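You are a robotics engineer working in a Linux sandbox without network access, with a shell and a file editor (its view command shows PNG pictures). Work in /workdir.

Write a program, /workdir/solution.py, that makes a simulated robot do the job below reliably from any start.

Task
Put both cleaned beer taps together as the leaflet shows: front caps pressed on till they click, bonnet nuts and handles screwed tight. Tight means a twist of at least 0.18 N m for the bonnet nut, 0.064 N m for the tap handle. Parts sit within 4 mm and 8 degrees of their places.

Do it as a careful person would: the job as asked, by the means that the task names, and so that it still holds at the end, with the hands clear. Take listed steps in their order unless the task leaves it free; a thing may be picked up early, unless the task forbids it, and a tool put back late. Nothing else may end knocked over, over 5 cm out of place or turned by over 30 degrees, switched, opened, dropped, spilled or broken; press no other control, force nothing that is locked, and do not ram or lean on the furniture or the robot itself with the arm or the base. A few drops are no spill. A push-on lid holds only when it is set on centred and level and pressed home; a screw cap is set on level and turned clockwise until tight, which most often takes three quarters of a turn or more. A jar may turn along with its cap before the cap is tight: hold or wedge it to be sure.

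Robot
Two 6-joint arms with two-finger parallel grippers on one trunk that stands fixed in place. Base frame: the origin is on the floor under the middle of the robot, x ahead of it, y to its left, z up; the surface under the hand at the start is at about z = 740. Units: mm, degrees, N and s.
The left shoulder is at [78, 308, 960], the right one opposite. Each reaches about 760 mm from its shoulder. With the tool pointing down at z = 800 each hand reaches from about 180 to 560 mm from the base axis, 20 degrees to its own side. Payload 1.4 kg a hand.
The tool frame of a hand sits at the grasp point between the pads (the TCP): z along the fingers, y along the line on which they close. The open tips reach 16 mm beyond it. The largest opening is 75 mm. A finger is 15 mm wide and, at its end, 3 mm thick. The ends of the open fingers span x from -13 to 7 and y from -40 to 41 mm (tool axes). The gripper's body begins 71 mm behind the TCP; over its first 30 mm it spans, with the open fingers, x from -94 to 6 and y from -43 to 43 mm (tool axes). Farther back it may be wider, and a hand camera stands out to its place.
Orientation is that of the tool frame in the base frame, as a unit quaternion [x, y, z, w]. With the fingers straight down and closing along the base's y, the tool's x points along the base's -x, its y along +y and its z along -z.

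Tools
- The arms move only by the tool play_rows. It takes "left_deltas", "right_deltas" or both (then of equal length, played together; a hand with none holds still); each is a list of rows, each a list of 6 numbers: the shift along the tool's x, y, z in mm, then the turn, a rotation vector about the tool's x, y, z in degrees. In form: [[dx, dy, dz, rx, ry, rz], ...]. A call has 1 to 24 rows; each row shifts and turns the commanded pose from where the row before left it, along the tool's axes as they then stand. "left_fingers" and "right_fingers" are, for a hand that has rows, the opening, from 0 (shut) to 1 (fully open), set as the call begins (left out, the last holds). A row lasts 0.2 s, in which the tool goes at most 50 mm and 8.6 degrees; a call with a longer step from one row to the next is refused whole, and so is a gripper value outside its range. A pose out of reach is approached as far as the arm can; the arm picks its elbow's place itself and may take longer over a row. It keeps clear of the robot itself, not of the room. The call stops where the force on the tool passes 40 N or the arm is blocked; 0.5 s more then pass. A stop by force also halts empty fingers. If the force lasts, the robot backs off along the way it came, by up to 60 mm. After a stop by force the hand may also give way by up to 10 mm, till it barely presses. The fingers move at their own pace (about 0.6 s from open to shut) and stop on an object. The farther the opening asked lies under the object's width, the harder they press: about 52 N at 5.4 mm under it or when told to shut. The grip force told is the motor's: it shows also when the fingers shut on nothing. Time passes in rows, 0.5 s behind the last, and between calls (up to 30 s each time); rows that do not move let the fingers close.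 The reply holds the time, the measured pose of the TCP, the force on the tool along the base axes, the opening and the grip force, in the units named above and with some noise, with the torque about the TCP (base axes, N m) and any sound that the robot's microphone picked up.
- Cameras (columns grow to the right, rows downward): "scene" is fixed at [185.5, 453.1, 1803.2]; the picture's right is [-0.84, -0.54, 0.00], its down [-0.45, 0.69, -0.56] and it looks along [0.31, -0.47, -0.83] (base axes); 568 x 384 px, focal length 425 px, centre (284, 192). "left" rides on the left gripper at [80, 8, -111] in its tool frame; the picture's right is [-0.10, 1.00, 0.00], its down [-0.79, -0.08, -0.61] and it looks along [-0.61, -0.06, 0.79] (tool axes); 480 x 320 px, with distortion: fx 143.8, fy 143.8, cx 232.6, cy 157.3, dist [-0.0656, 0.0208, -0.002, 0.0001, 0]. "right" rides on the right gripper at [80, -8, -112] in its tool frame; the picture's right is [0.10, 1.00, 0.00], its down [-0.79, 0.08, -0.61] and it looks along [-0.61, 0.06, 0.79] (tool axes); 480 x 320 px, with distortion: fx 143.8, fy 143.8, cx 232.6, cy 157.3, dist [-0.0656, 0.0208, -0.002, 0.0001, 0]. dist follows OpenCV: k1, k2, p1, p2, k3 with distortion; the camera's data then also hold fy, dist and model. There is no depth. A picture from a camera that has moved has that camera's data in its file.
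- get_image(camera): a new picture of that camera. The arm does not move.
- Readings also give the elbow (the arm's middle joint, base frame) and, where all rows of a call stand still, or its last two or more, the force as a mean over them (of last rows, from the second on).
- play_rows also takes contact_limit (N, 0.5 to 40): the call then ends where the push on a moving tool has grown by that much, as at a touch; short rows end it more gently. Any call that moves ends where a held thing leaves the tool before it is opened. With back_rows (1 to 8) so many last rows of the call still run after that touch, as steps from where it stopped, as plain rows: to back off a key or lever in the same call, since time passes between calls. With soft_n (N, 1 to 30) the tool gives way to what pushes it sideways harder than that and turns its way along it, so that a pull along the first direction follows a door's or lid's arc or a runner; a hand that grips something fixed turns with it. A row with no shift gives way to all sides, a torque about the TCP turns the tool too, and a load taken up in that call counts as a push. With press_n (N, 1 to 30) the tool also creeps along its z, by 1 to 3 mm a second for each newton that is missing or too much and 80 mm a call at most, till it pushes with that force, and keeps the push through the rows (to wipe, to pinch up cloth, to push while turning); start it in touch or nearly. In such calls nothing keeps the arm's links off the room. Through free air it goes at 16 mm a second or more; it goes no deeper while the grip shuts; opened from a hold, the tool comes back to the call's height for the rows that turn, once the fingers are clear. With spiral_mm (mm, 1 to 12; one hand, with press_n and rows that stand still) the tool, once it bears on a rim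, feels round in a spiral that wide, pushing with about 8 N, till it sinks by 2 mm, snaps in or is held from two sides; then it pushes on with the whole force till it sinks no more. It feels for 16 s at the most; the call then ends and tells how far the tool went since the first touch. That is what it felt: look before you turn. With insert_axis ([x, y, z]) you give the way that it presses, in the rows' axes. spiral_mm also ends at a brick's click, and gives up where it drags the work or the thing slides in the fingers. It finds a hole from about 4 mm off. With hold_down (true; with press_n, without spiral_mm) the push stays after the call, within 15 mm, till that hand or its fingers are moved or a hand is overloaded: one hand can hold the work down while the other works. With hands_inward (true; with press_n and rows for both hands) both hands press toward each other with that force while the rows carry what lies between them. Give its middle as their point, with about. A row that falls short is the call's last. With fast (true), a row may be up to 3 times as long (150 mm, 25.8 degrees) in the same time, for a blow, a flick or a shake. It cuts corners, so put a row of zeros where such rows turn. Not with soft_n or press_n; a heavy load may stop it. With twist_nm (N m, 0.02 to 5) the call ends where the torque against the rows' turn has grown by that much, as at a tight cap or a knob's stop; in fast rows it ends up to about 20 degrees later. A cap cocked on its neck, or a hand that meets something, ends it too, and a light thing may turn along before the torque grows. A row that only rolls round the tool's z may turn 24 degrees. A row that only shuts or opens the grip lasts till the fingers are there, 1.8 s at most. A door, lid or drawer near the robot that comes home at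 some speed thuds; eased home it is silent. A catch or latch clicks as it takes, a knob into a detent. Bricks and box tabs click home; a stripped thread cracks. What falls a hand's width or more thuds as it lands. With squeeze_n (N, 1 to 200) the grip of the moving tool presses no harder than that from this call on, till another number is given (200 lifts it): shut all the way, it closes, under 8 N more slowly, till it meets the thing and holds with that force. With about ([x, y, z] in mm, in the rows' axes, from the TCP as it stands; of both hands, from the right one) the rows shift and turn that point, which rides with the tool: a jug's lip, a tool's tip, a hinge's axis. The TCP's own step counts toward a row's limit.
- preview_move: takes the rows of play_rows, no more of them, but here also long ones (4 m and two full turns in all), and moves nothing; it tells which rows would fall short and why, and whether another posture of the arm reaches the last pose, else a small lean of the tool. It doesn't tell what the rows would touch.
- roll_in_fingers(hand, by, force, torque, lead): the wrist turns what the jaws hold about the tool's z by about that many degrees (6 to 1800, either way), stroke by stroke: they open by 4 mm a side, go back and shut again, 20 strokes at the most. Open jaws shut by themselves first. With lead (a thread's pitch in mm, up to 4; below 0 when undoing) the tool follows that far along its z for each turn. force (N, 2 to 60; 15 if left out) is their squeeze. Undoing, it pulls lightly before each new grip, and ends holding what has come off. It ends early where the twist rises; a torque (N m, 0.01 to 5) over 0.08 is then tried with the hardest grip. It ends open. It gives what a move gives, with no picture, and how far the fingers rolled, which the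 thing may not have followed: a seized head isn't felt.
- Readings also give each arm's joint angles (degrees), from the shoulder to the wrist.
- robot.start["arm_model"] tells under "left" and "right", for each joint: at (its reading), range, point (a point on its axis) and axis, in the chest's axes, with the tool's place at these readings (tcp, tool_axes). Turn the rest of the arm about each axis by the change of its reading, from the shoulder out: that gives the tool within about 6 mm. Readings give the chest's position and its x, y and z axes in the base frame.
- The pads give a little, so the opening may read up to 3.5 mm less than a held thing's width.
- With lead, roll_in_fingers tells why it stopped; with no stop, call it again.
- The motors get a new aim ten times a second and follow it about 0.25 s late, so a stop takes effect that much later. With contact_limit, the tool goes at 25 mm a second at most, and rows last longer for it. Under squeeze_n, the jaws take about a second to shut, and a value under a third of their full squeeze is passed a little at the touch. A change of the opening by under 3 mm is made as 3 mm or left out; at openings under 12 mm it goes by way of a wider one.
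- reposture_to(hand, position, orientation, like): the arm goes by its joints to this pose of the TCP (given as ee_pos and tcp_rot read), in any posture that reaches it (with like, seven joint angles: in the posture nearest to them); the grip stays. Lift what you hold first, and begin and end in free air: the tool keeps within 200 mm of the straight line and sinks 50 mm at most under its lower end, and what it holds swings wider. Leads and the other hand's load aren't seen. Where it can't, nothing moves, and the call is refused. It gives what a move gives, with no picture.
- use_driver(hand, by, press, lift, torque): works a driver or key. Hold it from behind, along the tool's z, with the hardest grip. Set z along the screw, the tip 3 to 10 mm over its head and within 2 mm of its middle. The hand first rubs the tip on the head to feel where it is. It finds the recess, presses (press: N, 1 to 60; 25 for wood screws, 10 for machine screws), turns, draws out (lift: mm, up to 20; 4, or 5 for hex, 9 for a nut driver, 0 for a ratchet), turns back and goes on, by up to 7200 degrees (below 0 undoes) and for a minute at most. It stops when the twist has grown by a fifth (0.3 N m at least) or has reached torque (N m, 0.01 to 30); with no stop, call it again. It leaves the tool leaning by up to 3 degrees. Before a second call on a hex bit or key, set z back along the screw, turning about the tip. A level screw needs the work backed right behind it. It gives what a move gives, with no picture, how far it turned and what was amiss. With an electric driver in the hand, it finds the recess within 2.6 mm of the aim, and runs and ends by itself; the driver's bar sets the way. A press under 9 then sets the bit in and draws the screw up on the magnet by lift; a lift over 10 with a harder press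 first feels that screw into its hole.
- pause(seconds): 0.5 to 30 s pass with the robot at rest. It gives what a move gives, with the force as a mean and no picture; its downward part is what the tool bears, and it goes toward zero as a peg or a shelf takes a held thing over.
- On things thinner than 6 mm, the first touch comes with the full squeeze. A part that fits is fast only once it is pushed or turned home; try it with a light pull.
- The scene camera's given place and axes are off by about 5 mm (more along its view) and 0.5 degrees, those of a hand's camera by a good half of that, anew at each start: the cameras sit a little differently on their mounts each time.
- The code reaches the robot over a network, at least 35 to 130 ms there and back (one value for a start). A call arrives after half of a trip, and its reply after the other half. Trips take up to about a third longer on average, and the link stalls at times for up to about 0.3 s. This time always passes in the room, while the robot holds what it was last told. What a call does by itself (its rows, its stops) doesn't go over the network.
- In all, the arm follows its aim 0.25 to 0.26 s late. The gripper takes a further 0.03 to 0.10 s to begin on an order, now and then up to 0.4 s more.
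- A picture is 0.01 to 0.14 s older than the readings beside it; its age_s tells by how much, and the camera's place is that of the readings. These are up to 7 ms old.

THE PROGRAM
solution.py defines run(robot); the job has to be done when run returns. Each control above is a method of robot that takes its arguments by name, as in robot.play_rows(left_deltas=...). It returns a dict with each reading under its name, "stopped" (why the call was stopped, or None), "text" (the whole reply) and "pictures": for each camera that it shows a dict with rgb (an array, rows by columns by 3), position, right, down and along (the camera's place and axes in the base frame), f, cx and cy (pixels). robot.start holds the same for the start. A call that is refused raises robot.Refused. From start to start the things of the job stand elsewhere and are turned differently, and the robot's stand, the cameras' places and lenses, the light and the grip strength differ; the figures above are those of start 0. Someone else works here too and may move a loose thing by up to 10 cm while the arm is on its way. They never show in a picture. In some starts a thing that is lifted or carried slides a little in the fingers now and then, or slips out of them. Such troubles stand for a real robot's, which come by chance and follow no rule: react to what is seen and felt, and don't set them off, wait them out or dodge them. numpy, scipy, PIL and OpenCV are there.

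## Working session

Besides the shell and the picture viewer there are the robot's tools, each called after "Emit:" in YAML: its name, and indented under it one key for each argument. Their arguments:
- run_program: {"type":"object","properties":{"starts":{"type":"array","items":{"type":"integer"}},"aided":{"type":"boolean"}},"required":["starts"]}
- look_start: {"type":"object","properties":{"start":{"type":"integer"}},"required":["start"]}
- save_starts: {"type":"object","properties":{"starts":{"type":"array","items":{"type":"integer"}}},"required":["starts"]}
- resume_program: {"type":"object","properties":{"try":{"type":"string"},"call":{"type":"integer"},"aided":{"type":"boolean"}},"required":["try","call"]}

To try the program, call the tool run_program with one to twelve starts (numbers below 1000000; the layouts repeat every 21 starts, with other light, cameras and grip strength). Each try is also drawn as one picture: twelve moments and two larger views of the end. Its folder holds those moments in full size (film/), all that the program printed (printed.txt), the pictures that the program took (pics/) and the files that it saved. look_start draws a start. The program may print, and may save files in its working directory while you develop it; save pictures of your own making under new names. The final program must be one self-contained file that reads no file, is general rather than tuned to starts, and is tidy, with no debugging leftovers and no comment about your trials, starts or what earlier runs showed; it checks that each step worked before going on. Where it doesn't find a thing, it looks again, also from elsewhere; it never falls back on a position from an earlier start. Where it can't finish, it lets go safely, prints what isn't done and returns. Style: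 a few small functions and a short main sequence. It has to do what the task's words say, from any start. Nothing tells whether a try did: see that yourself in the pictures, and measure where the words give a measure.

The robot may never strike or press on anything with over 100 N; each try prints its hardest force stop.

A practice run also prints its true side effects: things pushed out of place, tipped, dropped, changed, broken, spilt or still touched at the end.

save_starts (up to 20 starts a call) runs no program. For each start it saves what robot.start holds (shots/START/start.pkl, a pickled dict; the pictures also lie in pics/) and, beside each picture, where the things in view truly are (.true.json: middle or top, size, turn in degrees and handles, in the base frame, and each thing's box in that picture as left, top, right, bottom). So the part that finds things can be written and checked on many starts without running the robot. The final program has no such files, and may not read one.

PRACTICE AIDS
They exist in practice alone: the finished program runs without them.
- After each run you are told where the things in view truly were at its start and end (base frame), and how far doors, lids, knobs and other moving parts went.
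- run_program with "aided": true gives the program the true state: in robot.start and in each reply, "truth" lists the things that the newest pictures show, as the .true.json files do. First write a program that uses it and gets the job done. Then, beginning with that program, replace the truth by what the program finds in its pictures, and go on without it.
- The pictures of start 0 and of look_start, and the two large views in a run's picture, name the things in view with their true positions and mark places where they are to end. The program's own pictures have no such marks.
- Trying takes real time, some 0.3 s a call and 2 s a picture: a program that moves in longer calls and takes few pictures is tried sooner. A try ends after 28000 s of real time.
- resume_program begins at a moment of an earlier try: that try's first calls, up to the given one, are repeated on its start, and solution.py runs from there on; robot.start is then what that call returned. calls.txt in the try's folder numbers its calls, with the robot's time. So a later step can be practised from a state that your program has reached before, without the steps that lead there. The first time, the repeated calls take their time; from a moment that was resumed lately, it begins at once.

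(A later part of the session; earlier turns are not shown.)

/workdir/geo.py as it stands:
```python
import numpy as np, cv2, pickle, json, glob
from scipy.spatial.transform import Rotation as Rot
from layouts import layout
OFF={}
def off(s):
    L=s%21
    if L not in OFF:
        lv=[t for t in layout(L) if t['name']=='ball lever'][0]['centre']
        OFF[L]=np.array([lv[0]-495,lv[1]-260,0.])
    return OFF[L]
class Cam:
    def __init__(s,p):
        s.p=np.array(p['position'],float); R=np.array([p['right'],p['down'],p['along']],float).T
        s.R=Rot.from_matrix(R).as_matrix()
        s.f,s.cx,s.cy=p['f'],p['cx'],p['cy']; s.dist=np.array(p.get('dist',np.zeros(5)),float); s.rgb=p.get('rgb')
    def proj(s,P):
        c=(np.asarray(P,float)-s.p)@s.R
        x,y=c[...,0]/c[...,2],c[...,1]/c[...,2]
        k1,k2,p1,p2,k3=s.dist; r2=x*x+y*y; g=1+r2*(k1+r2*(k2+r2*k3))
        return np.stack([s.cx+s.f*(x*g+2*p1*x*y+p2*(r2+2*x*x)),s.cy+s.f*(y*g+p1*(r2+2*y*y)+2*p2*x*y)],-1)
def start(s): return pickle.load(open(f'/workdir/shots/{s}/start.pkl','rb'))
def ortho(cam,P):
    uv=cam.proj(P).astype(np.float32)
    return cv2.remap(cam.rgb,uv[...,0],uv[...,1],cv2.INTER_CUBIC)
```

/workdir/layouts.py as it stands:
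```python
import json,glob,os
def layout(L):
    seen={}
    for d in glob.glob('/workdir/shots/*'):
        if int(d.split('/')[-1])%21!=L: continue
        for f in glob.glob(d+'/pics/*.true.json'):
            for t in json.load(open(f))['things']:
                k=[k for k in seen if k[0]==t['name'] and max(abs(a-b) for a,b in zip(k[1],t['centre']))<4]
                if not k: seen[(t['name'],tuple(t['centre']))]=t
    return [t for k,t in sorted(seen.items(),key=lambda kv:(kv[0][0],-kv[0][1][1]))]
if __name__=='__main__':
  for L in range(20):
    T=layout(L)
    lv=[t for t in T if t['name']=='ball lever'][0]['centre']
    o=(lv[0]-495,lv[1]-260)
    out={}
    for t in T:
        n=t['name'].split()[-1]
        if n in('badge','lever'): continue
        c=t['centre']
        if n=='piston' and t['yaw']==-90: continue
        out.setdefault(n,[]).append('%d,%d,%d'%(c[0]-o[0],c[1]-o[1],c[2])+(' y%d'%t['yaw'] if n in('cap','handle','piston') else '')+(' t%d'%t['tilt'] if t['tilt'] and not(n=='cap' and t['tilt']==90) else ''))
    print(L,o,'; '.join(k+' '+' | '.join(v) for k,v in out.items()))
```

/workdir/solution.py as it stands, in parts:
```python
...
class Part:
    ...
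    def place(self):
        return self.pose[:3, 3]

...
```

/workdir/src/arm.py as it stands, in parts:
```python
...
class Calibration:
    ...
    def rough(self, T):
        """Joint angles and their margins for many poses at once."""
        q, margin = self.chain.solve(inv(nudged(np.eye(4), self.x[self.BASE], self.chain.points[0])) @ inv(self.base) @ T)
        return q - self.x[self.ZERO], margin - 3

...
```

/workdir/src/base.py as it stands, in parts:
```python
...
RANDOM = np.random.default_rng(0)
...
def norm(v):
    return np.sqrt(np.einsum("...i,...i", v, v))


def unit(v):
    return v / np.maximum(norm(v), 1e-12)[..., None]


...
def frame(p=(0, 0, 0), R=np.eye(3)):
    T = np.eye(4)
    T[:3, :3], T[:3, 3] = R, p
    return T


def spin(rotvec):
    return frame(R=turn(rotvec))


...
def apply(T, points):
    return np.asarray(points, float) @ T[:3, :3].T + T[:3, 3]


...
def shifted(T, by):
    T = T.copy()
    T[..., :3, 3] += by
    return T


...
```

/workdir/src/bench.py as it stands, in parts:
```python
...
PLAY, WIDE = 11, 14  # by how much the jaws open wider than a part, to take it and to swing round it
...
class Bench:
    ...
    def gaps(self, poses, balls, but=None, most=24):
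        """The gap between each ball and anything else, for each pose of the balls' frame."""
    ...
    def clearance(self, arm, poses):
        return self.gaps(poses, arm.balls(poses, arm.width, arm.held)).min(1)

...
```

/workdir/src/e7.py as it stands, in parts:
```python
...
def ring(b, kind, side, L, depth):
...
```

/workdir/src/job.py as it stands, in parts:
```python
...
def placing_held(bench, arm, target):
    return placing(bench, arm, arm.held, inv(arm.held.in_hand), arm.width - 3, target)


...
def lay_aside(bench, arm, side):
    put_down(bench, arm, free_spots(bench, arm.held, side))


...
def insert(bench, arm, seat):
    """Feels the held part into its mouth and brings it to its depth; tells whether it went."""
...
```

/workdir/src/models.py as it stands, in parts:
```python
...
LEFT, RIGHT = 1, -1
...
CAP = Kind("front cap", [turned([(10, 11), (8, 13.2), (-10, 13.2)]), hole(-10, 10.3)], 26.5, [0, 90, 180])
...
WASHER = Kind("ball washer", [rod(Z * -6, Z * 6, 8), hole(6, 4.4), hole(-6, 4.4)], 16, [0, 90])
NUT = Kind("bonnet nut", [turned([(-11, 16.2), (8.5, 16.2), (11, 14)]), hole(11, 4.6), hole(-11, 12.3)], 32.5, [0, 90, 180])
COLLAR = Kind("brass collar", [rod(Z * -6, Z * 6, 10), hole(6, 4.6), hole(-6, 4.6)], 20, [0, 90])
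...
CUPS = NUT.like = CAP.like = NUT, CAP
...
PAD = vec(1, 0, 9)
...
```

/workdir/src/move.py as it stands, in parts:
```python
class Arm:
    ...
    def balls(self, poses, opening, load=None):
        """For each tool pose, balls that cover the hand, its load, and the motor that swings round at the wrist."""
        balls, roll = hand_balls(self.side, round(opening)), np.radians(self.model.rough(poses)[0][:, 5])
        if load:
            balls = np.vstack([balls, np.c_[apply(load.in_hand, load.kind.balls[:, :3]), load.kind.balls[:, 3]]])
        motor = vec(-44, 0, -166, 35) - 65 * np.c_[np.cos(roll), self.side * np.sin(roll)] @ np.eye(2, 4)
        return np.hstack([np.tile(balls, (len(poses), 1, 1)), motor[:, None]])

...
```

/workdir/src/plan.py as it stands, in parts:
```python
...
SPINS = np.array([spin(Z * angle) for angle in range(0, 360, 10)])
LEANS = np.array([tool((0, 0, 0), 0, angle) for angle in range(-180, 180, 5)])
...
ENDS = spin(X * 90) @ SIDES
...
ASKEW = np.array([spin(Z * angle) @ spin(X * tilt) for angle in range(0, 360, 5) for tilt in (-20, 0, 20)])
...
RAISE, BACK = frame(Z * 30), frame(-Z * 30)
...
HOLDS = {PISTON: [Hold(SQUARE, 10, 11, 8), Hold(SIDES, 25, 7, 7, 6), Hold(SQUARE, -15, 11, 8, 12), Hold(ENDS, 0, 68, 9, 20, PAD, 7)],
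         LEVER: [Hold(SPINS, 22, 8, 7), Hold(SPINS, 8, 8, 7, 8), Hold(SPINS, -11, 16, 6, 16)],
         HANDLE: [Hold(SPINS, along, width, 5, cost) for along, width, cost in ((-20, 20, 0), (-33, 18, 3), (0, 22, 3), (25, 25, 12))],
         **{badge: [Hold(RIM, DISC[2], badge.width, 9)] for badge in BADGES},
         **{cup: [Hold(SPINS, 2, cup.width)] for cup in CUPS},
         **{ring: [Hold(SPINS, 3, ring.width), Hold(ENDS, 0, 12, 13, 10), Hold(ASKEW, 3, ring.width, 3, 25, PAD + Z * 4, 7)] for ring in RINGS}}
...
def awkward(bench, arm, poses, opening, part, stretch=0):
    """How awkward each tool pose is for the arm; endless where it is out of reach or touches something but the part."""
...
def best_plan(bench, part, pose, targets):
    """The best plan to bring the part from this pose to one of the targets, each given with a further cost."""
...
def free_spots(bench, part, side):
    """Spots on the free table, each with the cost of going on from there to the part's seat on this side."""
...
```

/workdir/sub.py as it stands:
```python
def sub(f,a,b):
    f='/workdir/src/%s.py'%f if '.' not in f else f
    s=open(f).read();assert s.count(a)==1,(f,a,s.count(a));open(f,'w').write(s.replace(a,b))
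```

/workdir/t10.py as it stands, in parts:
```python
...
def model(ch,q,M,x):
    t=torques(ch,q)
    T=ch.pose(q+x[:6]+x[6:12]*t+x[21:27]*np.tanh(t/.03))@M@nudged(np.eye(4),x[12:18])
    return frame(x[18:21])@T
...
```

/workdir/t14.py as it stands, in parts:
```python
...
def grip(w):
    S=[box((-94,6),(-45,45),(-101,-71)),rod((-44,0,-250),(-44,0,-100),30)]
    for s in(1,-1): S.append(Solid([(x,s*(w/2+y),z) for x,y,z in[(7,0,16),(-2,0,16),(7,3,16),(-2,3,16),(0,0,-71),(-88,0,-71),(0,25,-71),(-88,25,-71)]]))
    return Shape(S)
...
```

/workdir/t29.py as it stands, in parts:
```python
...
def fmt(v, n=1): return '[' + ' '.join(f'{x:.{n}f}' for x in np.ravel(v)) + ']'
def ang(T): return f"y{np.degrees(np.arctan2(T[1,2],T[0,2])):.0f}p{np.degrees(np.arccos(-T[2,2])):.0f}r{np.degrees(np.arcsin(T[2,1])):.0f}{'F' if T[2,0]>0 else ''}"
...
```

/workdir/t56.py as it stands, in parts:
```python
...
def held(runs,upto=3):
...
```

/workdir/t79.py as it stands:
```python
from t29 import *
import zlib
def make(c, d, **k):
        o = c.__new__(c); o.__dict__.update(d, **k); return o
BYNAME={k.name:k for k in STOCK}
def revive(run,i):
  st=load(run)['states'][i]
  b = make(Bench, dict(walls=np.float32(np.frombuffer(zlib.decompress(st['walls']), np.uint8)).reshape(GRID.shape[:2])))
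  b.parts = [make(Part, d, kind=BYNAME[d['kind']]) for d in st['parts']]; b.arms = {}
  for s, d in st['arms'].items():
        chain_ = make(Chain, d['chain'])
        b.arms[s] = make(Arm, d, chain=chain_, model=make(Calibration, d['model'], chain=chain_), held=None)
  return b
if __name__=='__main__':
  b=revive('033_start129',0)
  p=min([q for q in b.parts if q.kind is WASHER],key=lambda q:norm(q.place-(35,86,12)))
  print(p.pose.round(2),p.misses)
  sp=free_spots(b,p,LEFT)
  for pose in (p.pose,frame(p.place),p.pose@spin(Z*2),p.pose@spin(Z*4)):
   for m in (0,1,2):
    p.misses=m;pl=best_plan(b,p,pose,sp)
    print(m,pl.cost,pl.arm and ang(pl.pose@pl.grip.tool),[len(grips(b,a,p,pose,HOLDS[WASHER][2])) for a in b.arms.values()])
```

```bash
cd /workdir; export OMP_NUM_THREADS=1 OPENBLAS_NUM_THREADS=1; cat > /tmp/e.py <<'E'
from sub import sub
sub('plan','''for angle in range(0, 360, 5) for tilt in (-20, 0, 20)])
''','''for angle in range(0, 360, 5) for tilt in range(-21, 22, 7)])
SKEW = np.array([turned @ spin(X * tilt) for turned in SPINS for tilt in (-55, -35, 35, 55)])
''')
sub('plan','''Hold(SPINS, -11, 16, 6, 16)],''','''Hold(SPINS, -11, 16, 6, 16), Hold(SKEW, -11, 16, 6, MAKESHIFT)],''')
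sub('plan','''         **{cup: [Hold(SPINS, 2, cup.width)] for cup in CUPS},
''','''         CAP: [Hold(SPINS, 5, CAP.width, 9)],
         NUT: [Hold(SPINS, 2, NUT.width)],
''')
sub('plan','''Hold(ASKEW, 3, ring.width, 3, 25, PAD + Z * 4, 7)]''','''Hold(ASKEW, 3, ring.width, 6, MAKESHIFT, 6)]''')
sub('plan','''Hold(ENDS, 0, 68, 9, 20, PAD, 7)]''','''Hold(ENDS, 0, 68, 9, 20, 7)]''')
sub('plan','''# at what further cost, with which point of the fingers, and by how much wider they open.
Hold = collections.namedtuple("Hold", "turns along width highest cost pad play", defaults=(5, 0, PAD, PLAY))''','''# at what further cost, and by how much wider they open.
Hold = collections.namedtuple("Hold", "turns along width highest cost play", defaults=(5, 0, PLAY))
MAKESHIFT = 25  # the cost of a hold that only serves to get a part out of a corner''')
sub('plan','''@ LEANS @ frame(-hold.pad), hold.width + hold.play
    poses, least = poses[(poses[..., 2, 2] < -.3) & (arm.model.rough(poses)[1] > 0)], hold.play / (7.5 + 2 * part.misses)
''','''@ LEANS @ frame(-PAD), hold.width + hold.play
    poses = poses[poses[..., 2, 2] < -.3]
    poses, least = poses[arm.model.rough(poses)[1] > 1], (hold.play - 5) / (4 + part.misses)
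''')
sub('plan','''    poses = shifted(poses, Z * rise[:, None])
    cost = awkward(bench, arm, poses, opening, part) * .6 + rise / 3 + hold.cost + RANDOM.uniform(0, 3 * part.misses, len(poses))
    best = [i for i in np.argsort(cost) if cost[i] < 100 and rise[i] <= hold.highest]
    poses, cost, ways, found = poses[best], cost[best], [], {}
    for away, length, further in ((Z, 30, 0), (-poses[:, :3, 2], 30, 3), (Z, 100, 9))[:1 if part.in_holder or part.place[2] > 90 else 3]:
        way = [shifted(poses, away * distance) for distance in range(length, 0, -35)]
        costs = cost + awkward(bench, arm, np.array(way + [way[0] @ BACK]), opening, part, further / 3).mean(0) * .4 + further
''','''    poses, rise = shifted(poses, Z * rise[:, None])[rise <= hold.highest], rise[rise <= hold.highest]
    cost = awkward(bench, arm, poses, opening, part) * .6 + rise / 3 + hold.cost + RANDOM.uniform(0, 3 * part.misses, len(poses))
    poses, cost, ways, found = poses[cost < 100], cost[cost < 100], [], {}
    exits = [(Z, 30, 0), (-poses[:, :3, 2], 30, 3), (unit(Z + Y * arm.side), 135, 9)]
    for away, length, further in exits[:1] if part.in_holder or part.place[2] > 90 else exits:
        way = [shifted(poses, away * distance) for distance in range(length, 0, -35)]
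        costs = cost + awkward(bench, arm, np.array(way + [way[0] @ BACK]), opening, part).mean(0) * .4 + further
''')
sub('plan','''def awkward(bench, arm, poses, opening, part, stretch=0):''','''def awkward(bench, arm, poses, opening, part):''')
sub('plan','''    margin = margin + stretch
''','')
sub('plan','''self.pose[2, 3] + 7]''','''self.pose[2, 3] + 10]''')
sub('plan','''    for hold, arm, pose in itertools.product(HOLDS[part.kind], bench.arms.values(), alike):
''','''    holds = [hold for hold in HOLDS[part.kind] if hold.cost < MAKESHIFT or isinstance(targets[0][1], Spot)]
    for hold, arm, pose in itertools.product(holds, bench.arms.values(), alike):
''')
sub('bench','''    def clearance(self, arm, poses):
        return self.gaps(poses, arm.balls(poses, arm.width, arm.held)).min(1)
''','''    def clearance(self, arm, poses):
        """How far the hand is from everything, also with empty jaws half shut."""
        widths = [arm.width] + [arm.width / 3] * (arm.width > 65 and not arm.held)
        return np.min([self.gaps(poses, arm.balls(poses, width, arm.held)).min(1) for width in widths], 0)
''')
sub('job','''    for push in range(13, 36, 3):
        last, force = force, 11 * X + (push - 11) * along / along[0]
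''','''    for push in range(3, 32, 4):
        last, force = force, 11 * X + push * along
''')
sub('job','''            if match.support > .25 and match.step[2] < 2.8:
                part.fitted = True
                return
    if match.support > .25:
        part.pose, part.sure = match.pose, True
''','''            if match.support > .25 and abs(match.step[2]) < 2.8:
                part.fitted = True
                return
    if match.support > .25:
        part.pose, part.sure = match.pose, match.step[2] > 0
''')
sub('job','''that the part sits in this pose and no higher."""''','''that the part sits in this pose."""''')
sub('job','''    part = seat.part = arm.held
    if not insert(bench, arm, seat):
        lay_aside(bench, arm, seat.side)
        raise''','''    part = seat.part = arm.held
    part.misses += 1  # so that a failure is followed by a new grip
    if not insert(bench, arm, seat):
        raise''')
sub('job','''        if arm.held.kind is seat.kind and placing_held(bench, arm, seat)[0] < np.inf:''','''        if arm.held.kind is seat.kind and not arm.held.misses and placing_held(bench, arm, seat)[0] < np.inf:''')
E
PYTHONPATH=. python3 /tmp/e.py; grep -n "check T" runs/03[04]_*/dev.txt | awk '{print $NF}' | tr -d ']' | sort -n | (head -8; echo; tail -4) | tr '\n' ' '; python3 t29.py 14 4 3 | cut -c1-220; cat > t80.py <<'E'
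from t79 import *
for run,c,k in (('034_start193',(139,28,6),COLLAR),('034_start172',(139,28,6),COLLAR),('033_start129',(34.5,85.5,11.5),WASHER),('034_start171',(34.5,85.5,11.5),WASHER)):
  b=revive(run,0);p=min(b.parts,key=lambda q:norm(q.place-c));p.kind=k;p.pose=frame(c);p.misses=0;t=time.time();sp=free_spots(b,p,LEFT);print(run,time.time()-t)
  for i in range(3):
    p.pose=frame(c+RANDOM.normal(size=3)*(.7,.7,.3))@spin(RANDOM.normal(size=3)*.3);t=time.time();pl=best_plan(b,p,p.pose,sp)
    print('  ',f'{time.time()-t:.0f}s {pl.cost:.0f}',pl.arm and (pl.arm.name,pl.grip.hold.play,ang(pl.pose@pl.grip.tool),fmt(pl.grip.away,0),fmt(apply(pl.pose@pl.grip.tool,PAD))))
E
python3 t80.py
```

```text
-7.1 -6.2 -4.4 -4.0 -3.8 -3.3 -3.1 -3.0  L4 11s
  CRAMPED left brass collar [139 28 6] [0.0 0.0 1.0] | 30 l g18 w20 [0 95 95]y-70p50r0>y-40p50r0 to [-160 0][0.0 0.0 1.0]t0
  right front cap [-152 -332 20] [-0.0 0.0 -1.0] | 23 r g4 w26.5 y111p35r0F>y77p57r-20 to [-160 0][0.0 1.0 0.0]t0 | 5 l g3 w26.5 y-90p45r-0>y0p45r-0
L3 8s
  CRAMPED left ball washer [34 86 12] [0.0 0.0 1.0] | 54 r g36 w16 [-19 3 23]y-8p40r-21F>y-38p40r-21F to [-205 0][0.0 0.0 1.0]t0
034_start193 2.0418334007263184
   0s 55 ('left', 6, 'y-66p50r-7', '[0 95 95]', '[139.7 27.4 12.0]')
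   0s 55 ('left', 6, 'y-66p50r-7', '[0 95 95]', '[138.7 27.1 12.0]')
   0s 55 ('left', 6, 'y-66p50r-7', '[0 95 95]', '[138.4 28.8 11.3]')
034_start172 2.064199924468994
   0s 55 ('left', 6, 'y-66p51r-7', '[0 95 95]', '[139.1 28.2 12.2]')
   0s 55 ('left', 6, 'y-66p50r-7', '[0 95 95]', '[139.6 27.4 11.9]')
   0s 55 ('left', 6, 'y-66p50r-7', '[0 95 95]', '[139.2 27.6 12.1]')
033_start129 3.041311264038086
   1s inf None
   1s 57 ('right', 6, 'y-8p40r-21F', '[-19 3 23]', '[34.6 86.0 19.5]')
   1s 57 ('right', 6, 'y-8p41r-21F', '[-19 3 23]', '[34.3 85.7 19.2]')
034_start171 3.1244418621063232
   1s 55 ('right', 6, 'y-3p40r-21F', '[-19 1 23]', '[34.3 85.5 19.4]')
   1s 59 ('right', 6, 'y-8p40r-20F', '[-19 3 23]', '[34.7 85.9 19.0]')
   1s 56 ('right', 6, 'y-8p40r-21F', '[-19 3 23]', '[33.9 84.8 19.3]')
```

```bash
cd /workdir && cat mk.sh && wc -l src/*.py && cat src/base.py src/arm.py src/move.py
```

```text
#!/bin/sh
cd /workdir/src; for f in base vision models arm move find bench plan job "$@"; do cat $f.py; done > ../solution.py; cd ..; python3 -c "import ast;ast.parse(open('solution.py').read())" && wc -l solution.py
   126 src/aid.py
    37 src/aid5.py
   145 src/arm.py
   142 src/arm0.py
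    98 src/base.py
   152 src/bench.py
    28 src/e1.py
    30 src/e10.py
    19 src/e11.py
    31 src/e12.py
    41 src/e13.py
    30 src/e14.py
    14 src/e15.py
    37 src/e2.py
    47 src/e3.py
    46 src/e4.py
    32 src/e5.py
    34 src/e6.py
    28 src/e7.py
    39 src/e8.py
    35 src/e9.py
   196 src/find.py
   323 src/job.py
   103 src/job0.py
    11 src/m0.py
   117 src/models.py
   158 src/move.py
   176 src/plan.py
    19 src/rec.py
     2 src/st.py
   210 src/vision.py
  2506 total
import collections
import contextlib
import copy
import functools
import itertools

import cv2
import numpy as np
from scipy.linalg import block_diag
from scipy.ndimage import gaussian_filter1d
from scipy.spatial import ConvexHull
from scipy.spatial.distance import cdist
from scipy.spatial.transform import Rotation

# ---------------------------------------------------------------- geometry

X, Y, Z = np.eye(3)
RANDOM = np.random.default_rng(0)


def vec(*v):
    return np.array(v, float)


def norm(v):
    return np.sqrt(np.einsum("...i,...i", v, v))


def unit(v):
    return v / np.maximum(norm(v), 1e-12)[..., None]


def turn(rotvec):
    """Rotation matrix of a rotation vector in degrees."""
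    return cv2.Rodrigues(np.radians(np.asarray(rotvec, float)))[0]


def turn_of(R):
    return Rotation.from_matrix(R).as_rotvec(degrees=True)


def frame(p=(0, 0, 0), R=np.eye(3)):
    T = np.eye(4)
    T[:3, :3], T[:3, 3] = R, p
    return T


def spin(rotvec):
    return frame(R=turn(rotvec))


inv = np.linalg.inv


def apply(T, points):
    return np.asarray(points, float) @ T[:3, :3].T + T[:3, 3]


def local(T, points):
    """The points in the frame T."""
    return (points - T[:3, 3]) @ T[:3, :3]


def shifted(T, by):
    T = T.copy()
    T[..., :3, 3] += by
    return T


def nudged(T, step, pivot=None):
    """T turned by step[3:] about the pivot (else its own origin) and shifted by step[:3], along the outer axes."""
    pivot = T[:3, 3] if pivot is None else pivot
    R = turn(step[3:])
    return frame(pivot + R @ (T[:3, 3] - pivot) + step[:3], R @ T[:3, :3])


def step_to(A, B):
    """The step for which nudged(A, step) is B."""
    return np.r_[B[:3, 3] - A[:3, 3], turn_of(B[:3, :3] @ A[:3, :3].T)]


def pace(poses, speed):
    """Places on a way through the poses (1.5 is midway between the second and third), at most speed apart, eased."""
    steps = [step_to(A, B) for A, B in zip(poses, poses[1:])]
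    ends = np.cumsum([0] + [max(norm(s[:3]), norm(s[3:]) * 5.5, .01) for s in steps])
    eased = np.sin(np.linspace(-np.pi / 2, np.pi / 2, int(ends[-1] / speed * 1.5) + 3)[1:]) / 2 + .5
    return np.interp(eased * ends[-1], ends, range(len(ends)))


def between(keys, places):
    return np.transpose([np.interp(places, range(len(keys)), column) for column in np.transpose(keys)])


def tool(p, yaw=0, pitch=0):
    """Tool pose whose z leans by pitch from straight down toward the heading yaw."""
    return frame(p, turn(Z * yaw) @ turn(-Y * pitch) @ np.diag([-1., 1, -1]))


# ---------------------------------------------------------------- the arms

JOINTS = [0, 1, 3, 4, 5, 6]


class Trouble(Exception):
    """A step did not go as planned."""


def wrapped(angle):
    return (angle + 180) % 360 - 180


class Chain:
    """Kinematics of one arm as its motors see it, in the robot's base frame."""

    def __init__(self, start, name):
        model = start["arm_model"][name]
        chest = frame(start["chest position"], np.transpose(start["chest axes"]))
        self.at = np.array(model["at"])[JOINTS]
        self.limits = np.array(model["range"])[JOINTS].T
        self.points = apply(chest, model["point"])[JOINTS]
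        self.axes = unit(np.array(model["axis"])[JOINTS] @ chest[:3, :3].T)
        self.tcp = chest @ frame(model["tcp"], Rotation.from_matrix(np.transpose(model["tool_axes"])).as_matrix())

    def links(self, q):
        """Tool pose, and the joints' points and axes."""
        T, points, axes = np.eye(4), [], []
        for point, axis, angle in zip(self.points, self.axes, q - self.at):
            points.append(apply(T, point))
            axes.append(T[:3, :3] @ axis)
            R = turn(axis * angle)
            T = T @ frame(point - R @ point, R)
        return T @ self.tcp, np.array(points), np.array(axes)

    def pose(self, q):
        return self.links(q)[0]

    def jacobian(self, q, at=(0, 0, 0)):
        T, points, axes = self.links(q)
        return np.vstack([np.radians(np.cross(axes, apply(T, at) - points)).T, axes.T])

    def load(self, q):
        """Torque of the arm's own weight on each joint, N m."""
        T, p, axes = self.links(q)
        centres = np.array([p[0], (p[1] + p[2]) / 2, (p[2] + p[3]) / 2, (p[3] + p[4]) / 2, p[5], apply(T, (-42, 0, -100))])
        weights = np.triu(np.ones((6, 6))) * vec(0, 1.47, .98, .47, .4, .7) * 9.81e-3
        levers = weights @ centres - weights.sum(1)[:, None] * p
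        return levers[:, 0] * axes[:, 1] - levers[:, 1] * axes[:, 0]

    def solve(self, T):
        """Joint angles for one or many tool poses, and the degrees left to the nearest limit."""
        p, axes = self.points, self.axes
        wrist = p[5] + axes[5] * (axes[5] @ (p[4] - p[5]))

        def in_plane(T):
            """The wrist's place and axes in the arm's upright plane, as complex numbers."""
            M = T @ inv(self.tcp)
            w, roll = M[..., :3, :3] @ wrist + M[..., :3, 3] - p[0], M[..., :3, :3] @ axes[5]
            out = unit(w * (1, 1, 0))
            flat = lambda v: (v * out).sum(-1) + 1j * v[..., 2]
            pitch = flat(roll) / abs(flat(roll))
            swing = np.einsum("...i,...ij->...j", out * pitch.imag[..., None] - Z * pitch.real[..., None], M[..., :3, :3])
            return (flat, flat(w), pitch, np.arctan2(out[..., 1], out[..., 0]) * np.sign(axes[0, 2]),
                    -np.arcsin((roll * np.cross(Z, out)).sum(-1).clip(-1, 1)),
                    -np.arctan2(np.cross(axes[4], swing) @ axes[5], swing @ axes[4]))

        flat, w0, pitch0, *angles0 = in_plane(self.tcp)
        _, w, pitch, *angles = in_plane(T)
        upper, fore = flat(p[2] - p[1]), flat(p[3] - p[2])
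        reach = w - (w0 - flat(p[3] - p[0])) * pitch / pitch0 - flat(p[1] - p[0])
        bend = np.arccos(np.clip((abs(reach) ** 2 - abs(upper) ** 2 - abs(fore) ** 2) / (2 * abs(upper * fore)), -1, 1))
        elbow = bend + np.angle(fore / upper)
        shoulder = -np.angle(reach / (upper + fore * np.exp(-1j * elbow)))
        base, swing, roll = (a - a0 for a, a0 in zip(angles, angles0))
        q = wrapped(self.at + np.degrees(np.stack([base, shoulder, elbow, -np.angle(pitch / pitch0) - shoulder - elbow, swing, roll], -1)))
        return q, np.minimum(np.minimum(q - self.limits[0], self.limits[1] - q).min(-1), (np.degrees(bend) - 12) / 2)


class Calibration:
    """Kalman filter for where the tool and its camera truly are in the station's frame."""

    BASE, ZERO, BEND, MOUNT, WANDER = (slice(i, i + 6) for i in range(0, 30, 6))
    SPREAD = np.r_[15, 15, 5, .7, .7, 1.5, 1.5, 1.5, 1.5, 2.5, 2, 2, 0, .15, .25, .6, .4, .3,
                   2.5, 2, 3, .35, .35, .35, .8, .8, .8, .2, .2, .2]

    def __init__(self, chain, station, mount):
        self.chain, self.base, self.nominal_mount = chain, inv(station), mount
        self.x, self.P = np.zeros(30), np.diag(self.SPREAD ** 2)
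        self.last, self.limits = chain.at, chain.limits.copy()
        self.limits[0, 2] = 8 + chain.solve(shifted(chain.tcp, X * 999))[0][2]  # the elbow stays a little bent

    def tool(self, q, x=None):
        x = self.x if x is None else x
        T = self.chain.pose(q + x[self.ZERO] + x[self.BEND] * self.chain.load(q))
        return nudged(self.base @ nudged(T, x[self.BASE], self.chain.points[0]), x[self.WANDER])

    def mount(self, x=None):
        return nudged(self.nominal_mount, (self.x if x is None else x)[self.MOUNT])

    def rough(self, T):
        """Joint angles and their margins for many poses at once."""
        q, margin = self.chain.solve(inv(nudged(np.eye(4), self.x[self.BASE], self.chain.points[0])) @ inv(self.base) @ T)
        return q - self.x[self.ZERO], margin - 3

    def solve(self, T, within=2):
        """Joint angles that bring the tool this near to the pose, in mm and degrees."""
        q = self.rough(T)[0]
        for _ in range(3):
            aim = self.chain.pose(q)
            q = np.clip(q + self.chain.solve(aim @ inv(self.tool(q)) @ T)[0] - self.chain.solve(aim)[0], *self.limits)
        if abs(step_to(self.tool(q), T)).max() > within:
            raise Trouble("a pose is out of reach")
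        return q

    def travel(self, q):
        """What the model leaves unexplained is forgotten as the arm moves on."""
        keep = np.ones(30)
        keep[self.WANDER] = .9 * np.exp(-norm(q - self.last) / 30)
        self.x, self.last = self.x * keep, q
        self.P = self.P * np.outer(keep, keep) + np.diag(self.SPREAD ** 2 * (1 - keep ** 2))

    def sight(self, picture, shape, camera, x, P):
        """The match of the shape in the picture, and the filter's state after it."""
        picture.pose = camera(x)
        H = np.array([step_to(picture.pose, camera(x + .01 * e)) * 100 for e in np.eye(30)]).T
        S = H @ P @ H.T
        match = Match([picture], shape, np.eye(4), np.linalg.cholesky(S) * 1.3, picture.eye)
        gain, after = P @ H.T @ inv(S), inv(inv(S) + match.information)
        return match, x + gain @ step_to(picture.pose, inv(match.pose) @ picture.pose), P - gain @ (S - after) @ gain.T

    def learn(self, picture, shape, camera, searches=0):
        """Learns from a shape in whose frame the camera stands at camera(x); searches more widely if it fits badly."""
        best = self.sight(picture, shape, camera, self.x, self.P)
        doubt, good = np.r_[self.SPREAD[self.BASE] * .7, np.zeros(24)], max(.54, best[0].support + .07)
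        for _ in range(searches):
            if best[0].support < .54 and best[0].seen > 200:
                other = self.sight(picture, shape, camera, RANDOM.normal(self.x, doubt), self.P + np.diag(doubt ** 2))
                best = other if other[0].support > good else best
        self.support = best[0].support
        if self.support > .4:
            _, self.x, self.P = best
        return self.support > .4


class Arm:
    """Moves one arm to true poses in the station's frame, in spite of the friction in its soft joints."""

    SAG = vec(0, .15, .35, -.15, 0, 0)
    KNEE = vec(.13, .1, .16, .2, .08, .14)
    GAIN = vec(.92, .95, .98, .86, .73, .89)
    SCATTER = vec(.07, .13, .17, .12, .07, .07)
    STIFFNESS = np.radians(vec(80, 80, 80, 10, 10, 10))

    def __init__(self, robot, side, station):
        self.robot, self.side, self.name = robot, side, "left" if side == LEFT else "right"
        self.chain = Chain(robot.start, self.name)
        self.read(robot.start)
        self.command, self.calls, self.held, self.exit, self.snapped = None, 0, None, None, False
        self.home, self.aside = tool((-230, side * 400, 220), 0, 30), tool((-280, side * 510, 250), side * 30, 25)
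        picture = Picture(robot.start["pictures"][self.name])
        self.model = Calibration(self.chain, station, inv(self.chain.pose(self.q)) @ picture.pose)
        self.model.learn(picture, gripper_edges(side), self.model.mount)

    def read(self, reply):
        told = frame(reply[self.name + "_ee_pos"], Rotation.from_quat(reply[self.name + "_tcp_rot"]).as_matrix())
        q = np.array(reply[self.name + "_joint angles"])[JOINTS]
        J = self.chain.jacobian(q)
        self.q = q + np.linalg.solve(J.T @ J + np.eye(6), J.T @ step_to(self.chain.pose(q), told))
        self.reply, self.width = reply, reply[self.name + "_gripper_width"]

    @property
    def pose(self):
        return self.model.tool(self.q)

    def balls(self, poses, opening, load=None):
        """For each tool pose, balls that cover the hand, its load, and the motor that swings round at the wrist."""
        balls, roll = hand_balls(self.side, round(opening)), np.radians(self.model.rough(poses)[0][:, 5])
        if load:
            balls = np.vstack([balls, np.c_[apply(load.in_hand, load.kind.balls[:, :3]), load.kind.balls[:, 3]]])
        motor = vec(-44, 0, -166, 35) - 65 * np.c_[np.cos(roll), self.side * np.sin(roll)] @ np.eye(2, 4)
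        return np.hstack([np.tile(balls, (len(poses), 1, 1)), motor[:, None]])

    def picture(self, screens):
        """A new picture, placed by the station's edges in it; the calibration learns from it."""
        picture, model = Picture(self.robot.get_image(camera=self.name)["pictures"][self.name]), self.model
        model.travel(self.q)
        picture.screens = screens + [(gripper(round(self.width)), self.pose, 2)]
        picture.placed = model.learn(picture, STATION, lambda x: model.tool(self.q, x) @ model.mount(x), searches=4)
        picture.pose = self.pose @ model.mount()
        picture.screens = [(gripper(round(self.width)), self.pose, 1)]
        return picture

    def friction(self, q):
        """How far each joint's aim has to lead before the joint moves."""
        _, points, axes = self.chain.links(q)
        out = (points[2:4] - points[1]) @ np.cross(axes[1], Z)
        return vec(.42, np.clip(.51 + .00176 * out.sum(), .6, 1.8), .98, .98, .75, .78)

    def call(self, control, **arguments):
        try:
            self.read(getattr(self.robot, control)(**arguments))
        except self.robot.Refused as refusal:
            raise Trouble(refusal)
        snap, pop = map(self.reply["text"].rfind, ("snap", "pop"))
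        self.snapped = self.snapped if snap == pop else snap > pop
        return self.reply["stopped"]

    def reposture(self, q):
        """Goes by the joints; after this the commanded pose is known exactly."""
        T = self.chain.pose(np.clip(q - self.SAG, *self.chain.limits))
        self.call("reposture_to", hand=self.name, position=T[:3, 3].tolist(), like=np.insert(q, 2, 0).tolist(),
                  orientation=Rotation.from_matrix(T[:3, :3]).as_quat().tolist())
        self.command, self.calls = T, 0

    def rest(self):
        """Takes all strain off the joints."""
        self.reposture(self.q)

    def rows(self, rows, **options):
        stopped = self.call("play_rows", **{self.name + "_deltas": rows}, **options)
        self.calls += 1
        if stopped:
            self.rest()
            raise Trouble(stopped)

    def play(self, aims):
        rows = []
        for q in aims:
            step = step_to(self.command, self.chain.pose(np.clip(q - self.SAG, *self.chain.limits)))
            n = int(max(norm(step[:3]) / 48, norm(step[3:]) / 8.4)) + 1
            for _ in range(n):
                rows.append((step.reshape(2, 3) / n @ self.command[:3, :3]).ravel().tolist())
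                self.command = nudged(self.command, step / n)
        for i in range(0, len(rows), 24):
            self.rows(rows[i:i + 24])

    def fingers(self, opening, squeeze=200):
        self.rows([[0] * 6], squeeze_n=squeeze, **{self.name + "_fingers": min(opening / 75, 1)})

    def run(self, path, relax=True):
        """One set of joint angles for each row; every joint's aim leads by its friction."""
        if relax and self.calls > 12:
            self.rest()
        lead, aims = np.zeros(6), []
        for a, b in zip([self.q, *path], path):
            lead = np.clip(lead + (b - a) / .15, -1, 1)
            aims.append(b + lead * self.friction(b))
        self.play(aims + [aims[-1]] + [path[-1]] * relax)

    def follow(self, poses, relax=True, within=2):
        self.run([self.model.solve(T, within) for T in poses], relax)

    def line(self, goal, speed, within=2):
        start = self.pose
        self.follow([nudged(start, step_to(start, goal) * t) for t in pace([start, goal], speed)], within=within)

    def note_exit(self, direction, distance):
        """Notes how the hand is to leave the tight place it is in or goes into."""
        self.exit = direction, direction @ self.pose[:3, 3] + distance

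    def withdraw(self):
        if self.exit:
            (direction, level), self.exit = self.exit, None
            self.line(shifted(self.pose, direction * max(level - direction @ self.pose[:3, 3], 0)), 12, within=99)

    def bearing(self, q, force, at):
        """How far each joint's aim has to lead for the tool's point `at` to press with this force."""
        return np.degrees(force @ self.chain.jacobian(q, at)[:3]) / 1000 / self.STIFFNESS

    def pulse(self, dq, extra=0):
        """A small step of some joints while the others stick."""
        beyond = self.KNEE * np.log(np.expm1(np.clip(abs(dq) / self.GAIN / self.KNEE, .01, 200)))
        aim = self.q + np.sign(dq) * (self.friction(self.q) + beyond + extra)
        self.play([aim, aim, self.q + dq * .8])

    def best_step(self, error, tolerance, at):
        """Joint step with the least expected error; joints that would only add scatter stay still."""
        J = np.array([step_to(self.pose @ frame(at), self.model.tool(self.q + .1 * e) @ frame(at)) * 10 for e in np.eye(6)]).T
        A, b = J / tolerance[:, None], error / tolerance
        gain = (A ** 2).sum(0)
        best = (b @ b, np.zeros(6))
        for used in map(np.array, list(itertools.product((False, True), repeat=6))[1:]):
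            dq, B = np.zeros(6), A[:, used]
            dq[used] = np.linalg.solve(B.T @ B + np.diag(.04 * gain[used]), B.T @ b)
            cost = ((b - A @ dq) ** 2).sum() + gain[used] @ (self.SCATTER ** 2 + .04 * dq ** 2)[used]
            best = min(best, (cost, dq), key=lambda c: c[0])
        return best[1]

    def settle(self, goal, tolerance, at=PAD, lean=1.2):
        """Pulses until the tool's point `at` is within the tolerance along each axis."""
        tolerance, extra = np.r_[np.broadcast_to(tolerance, 3), [lean] * 3], np.zeros((2, 6))
        for _ in range(8):
            error = step_to(self.pose @ frame(at), goal @ frame(at))
            dq = self.best_step(error, tolerance, at) * (abs(error) > tolerance).any()
            if not dq.any():
                return
            before, way = self.q, (dq > 0).astype(int)
            self.pulse(dq, extra[way, range(6)])
            extra[way, range(6)] += np.clip(.6 * (dq - self.q + before) * np.sign(dq), -.3, .3)
            extra = extra.clip(-.9, .9)
```

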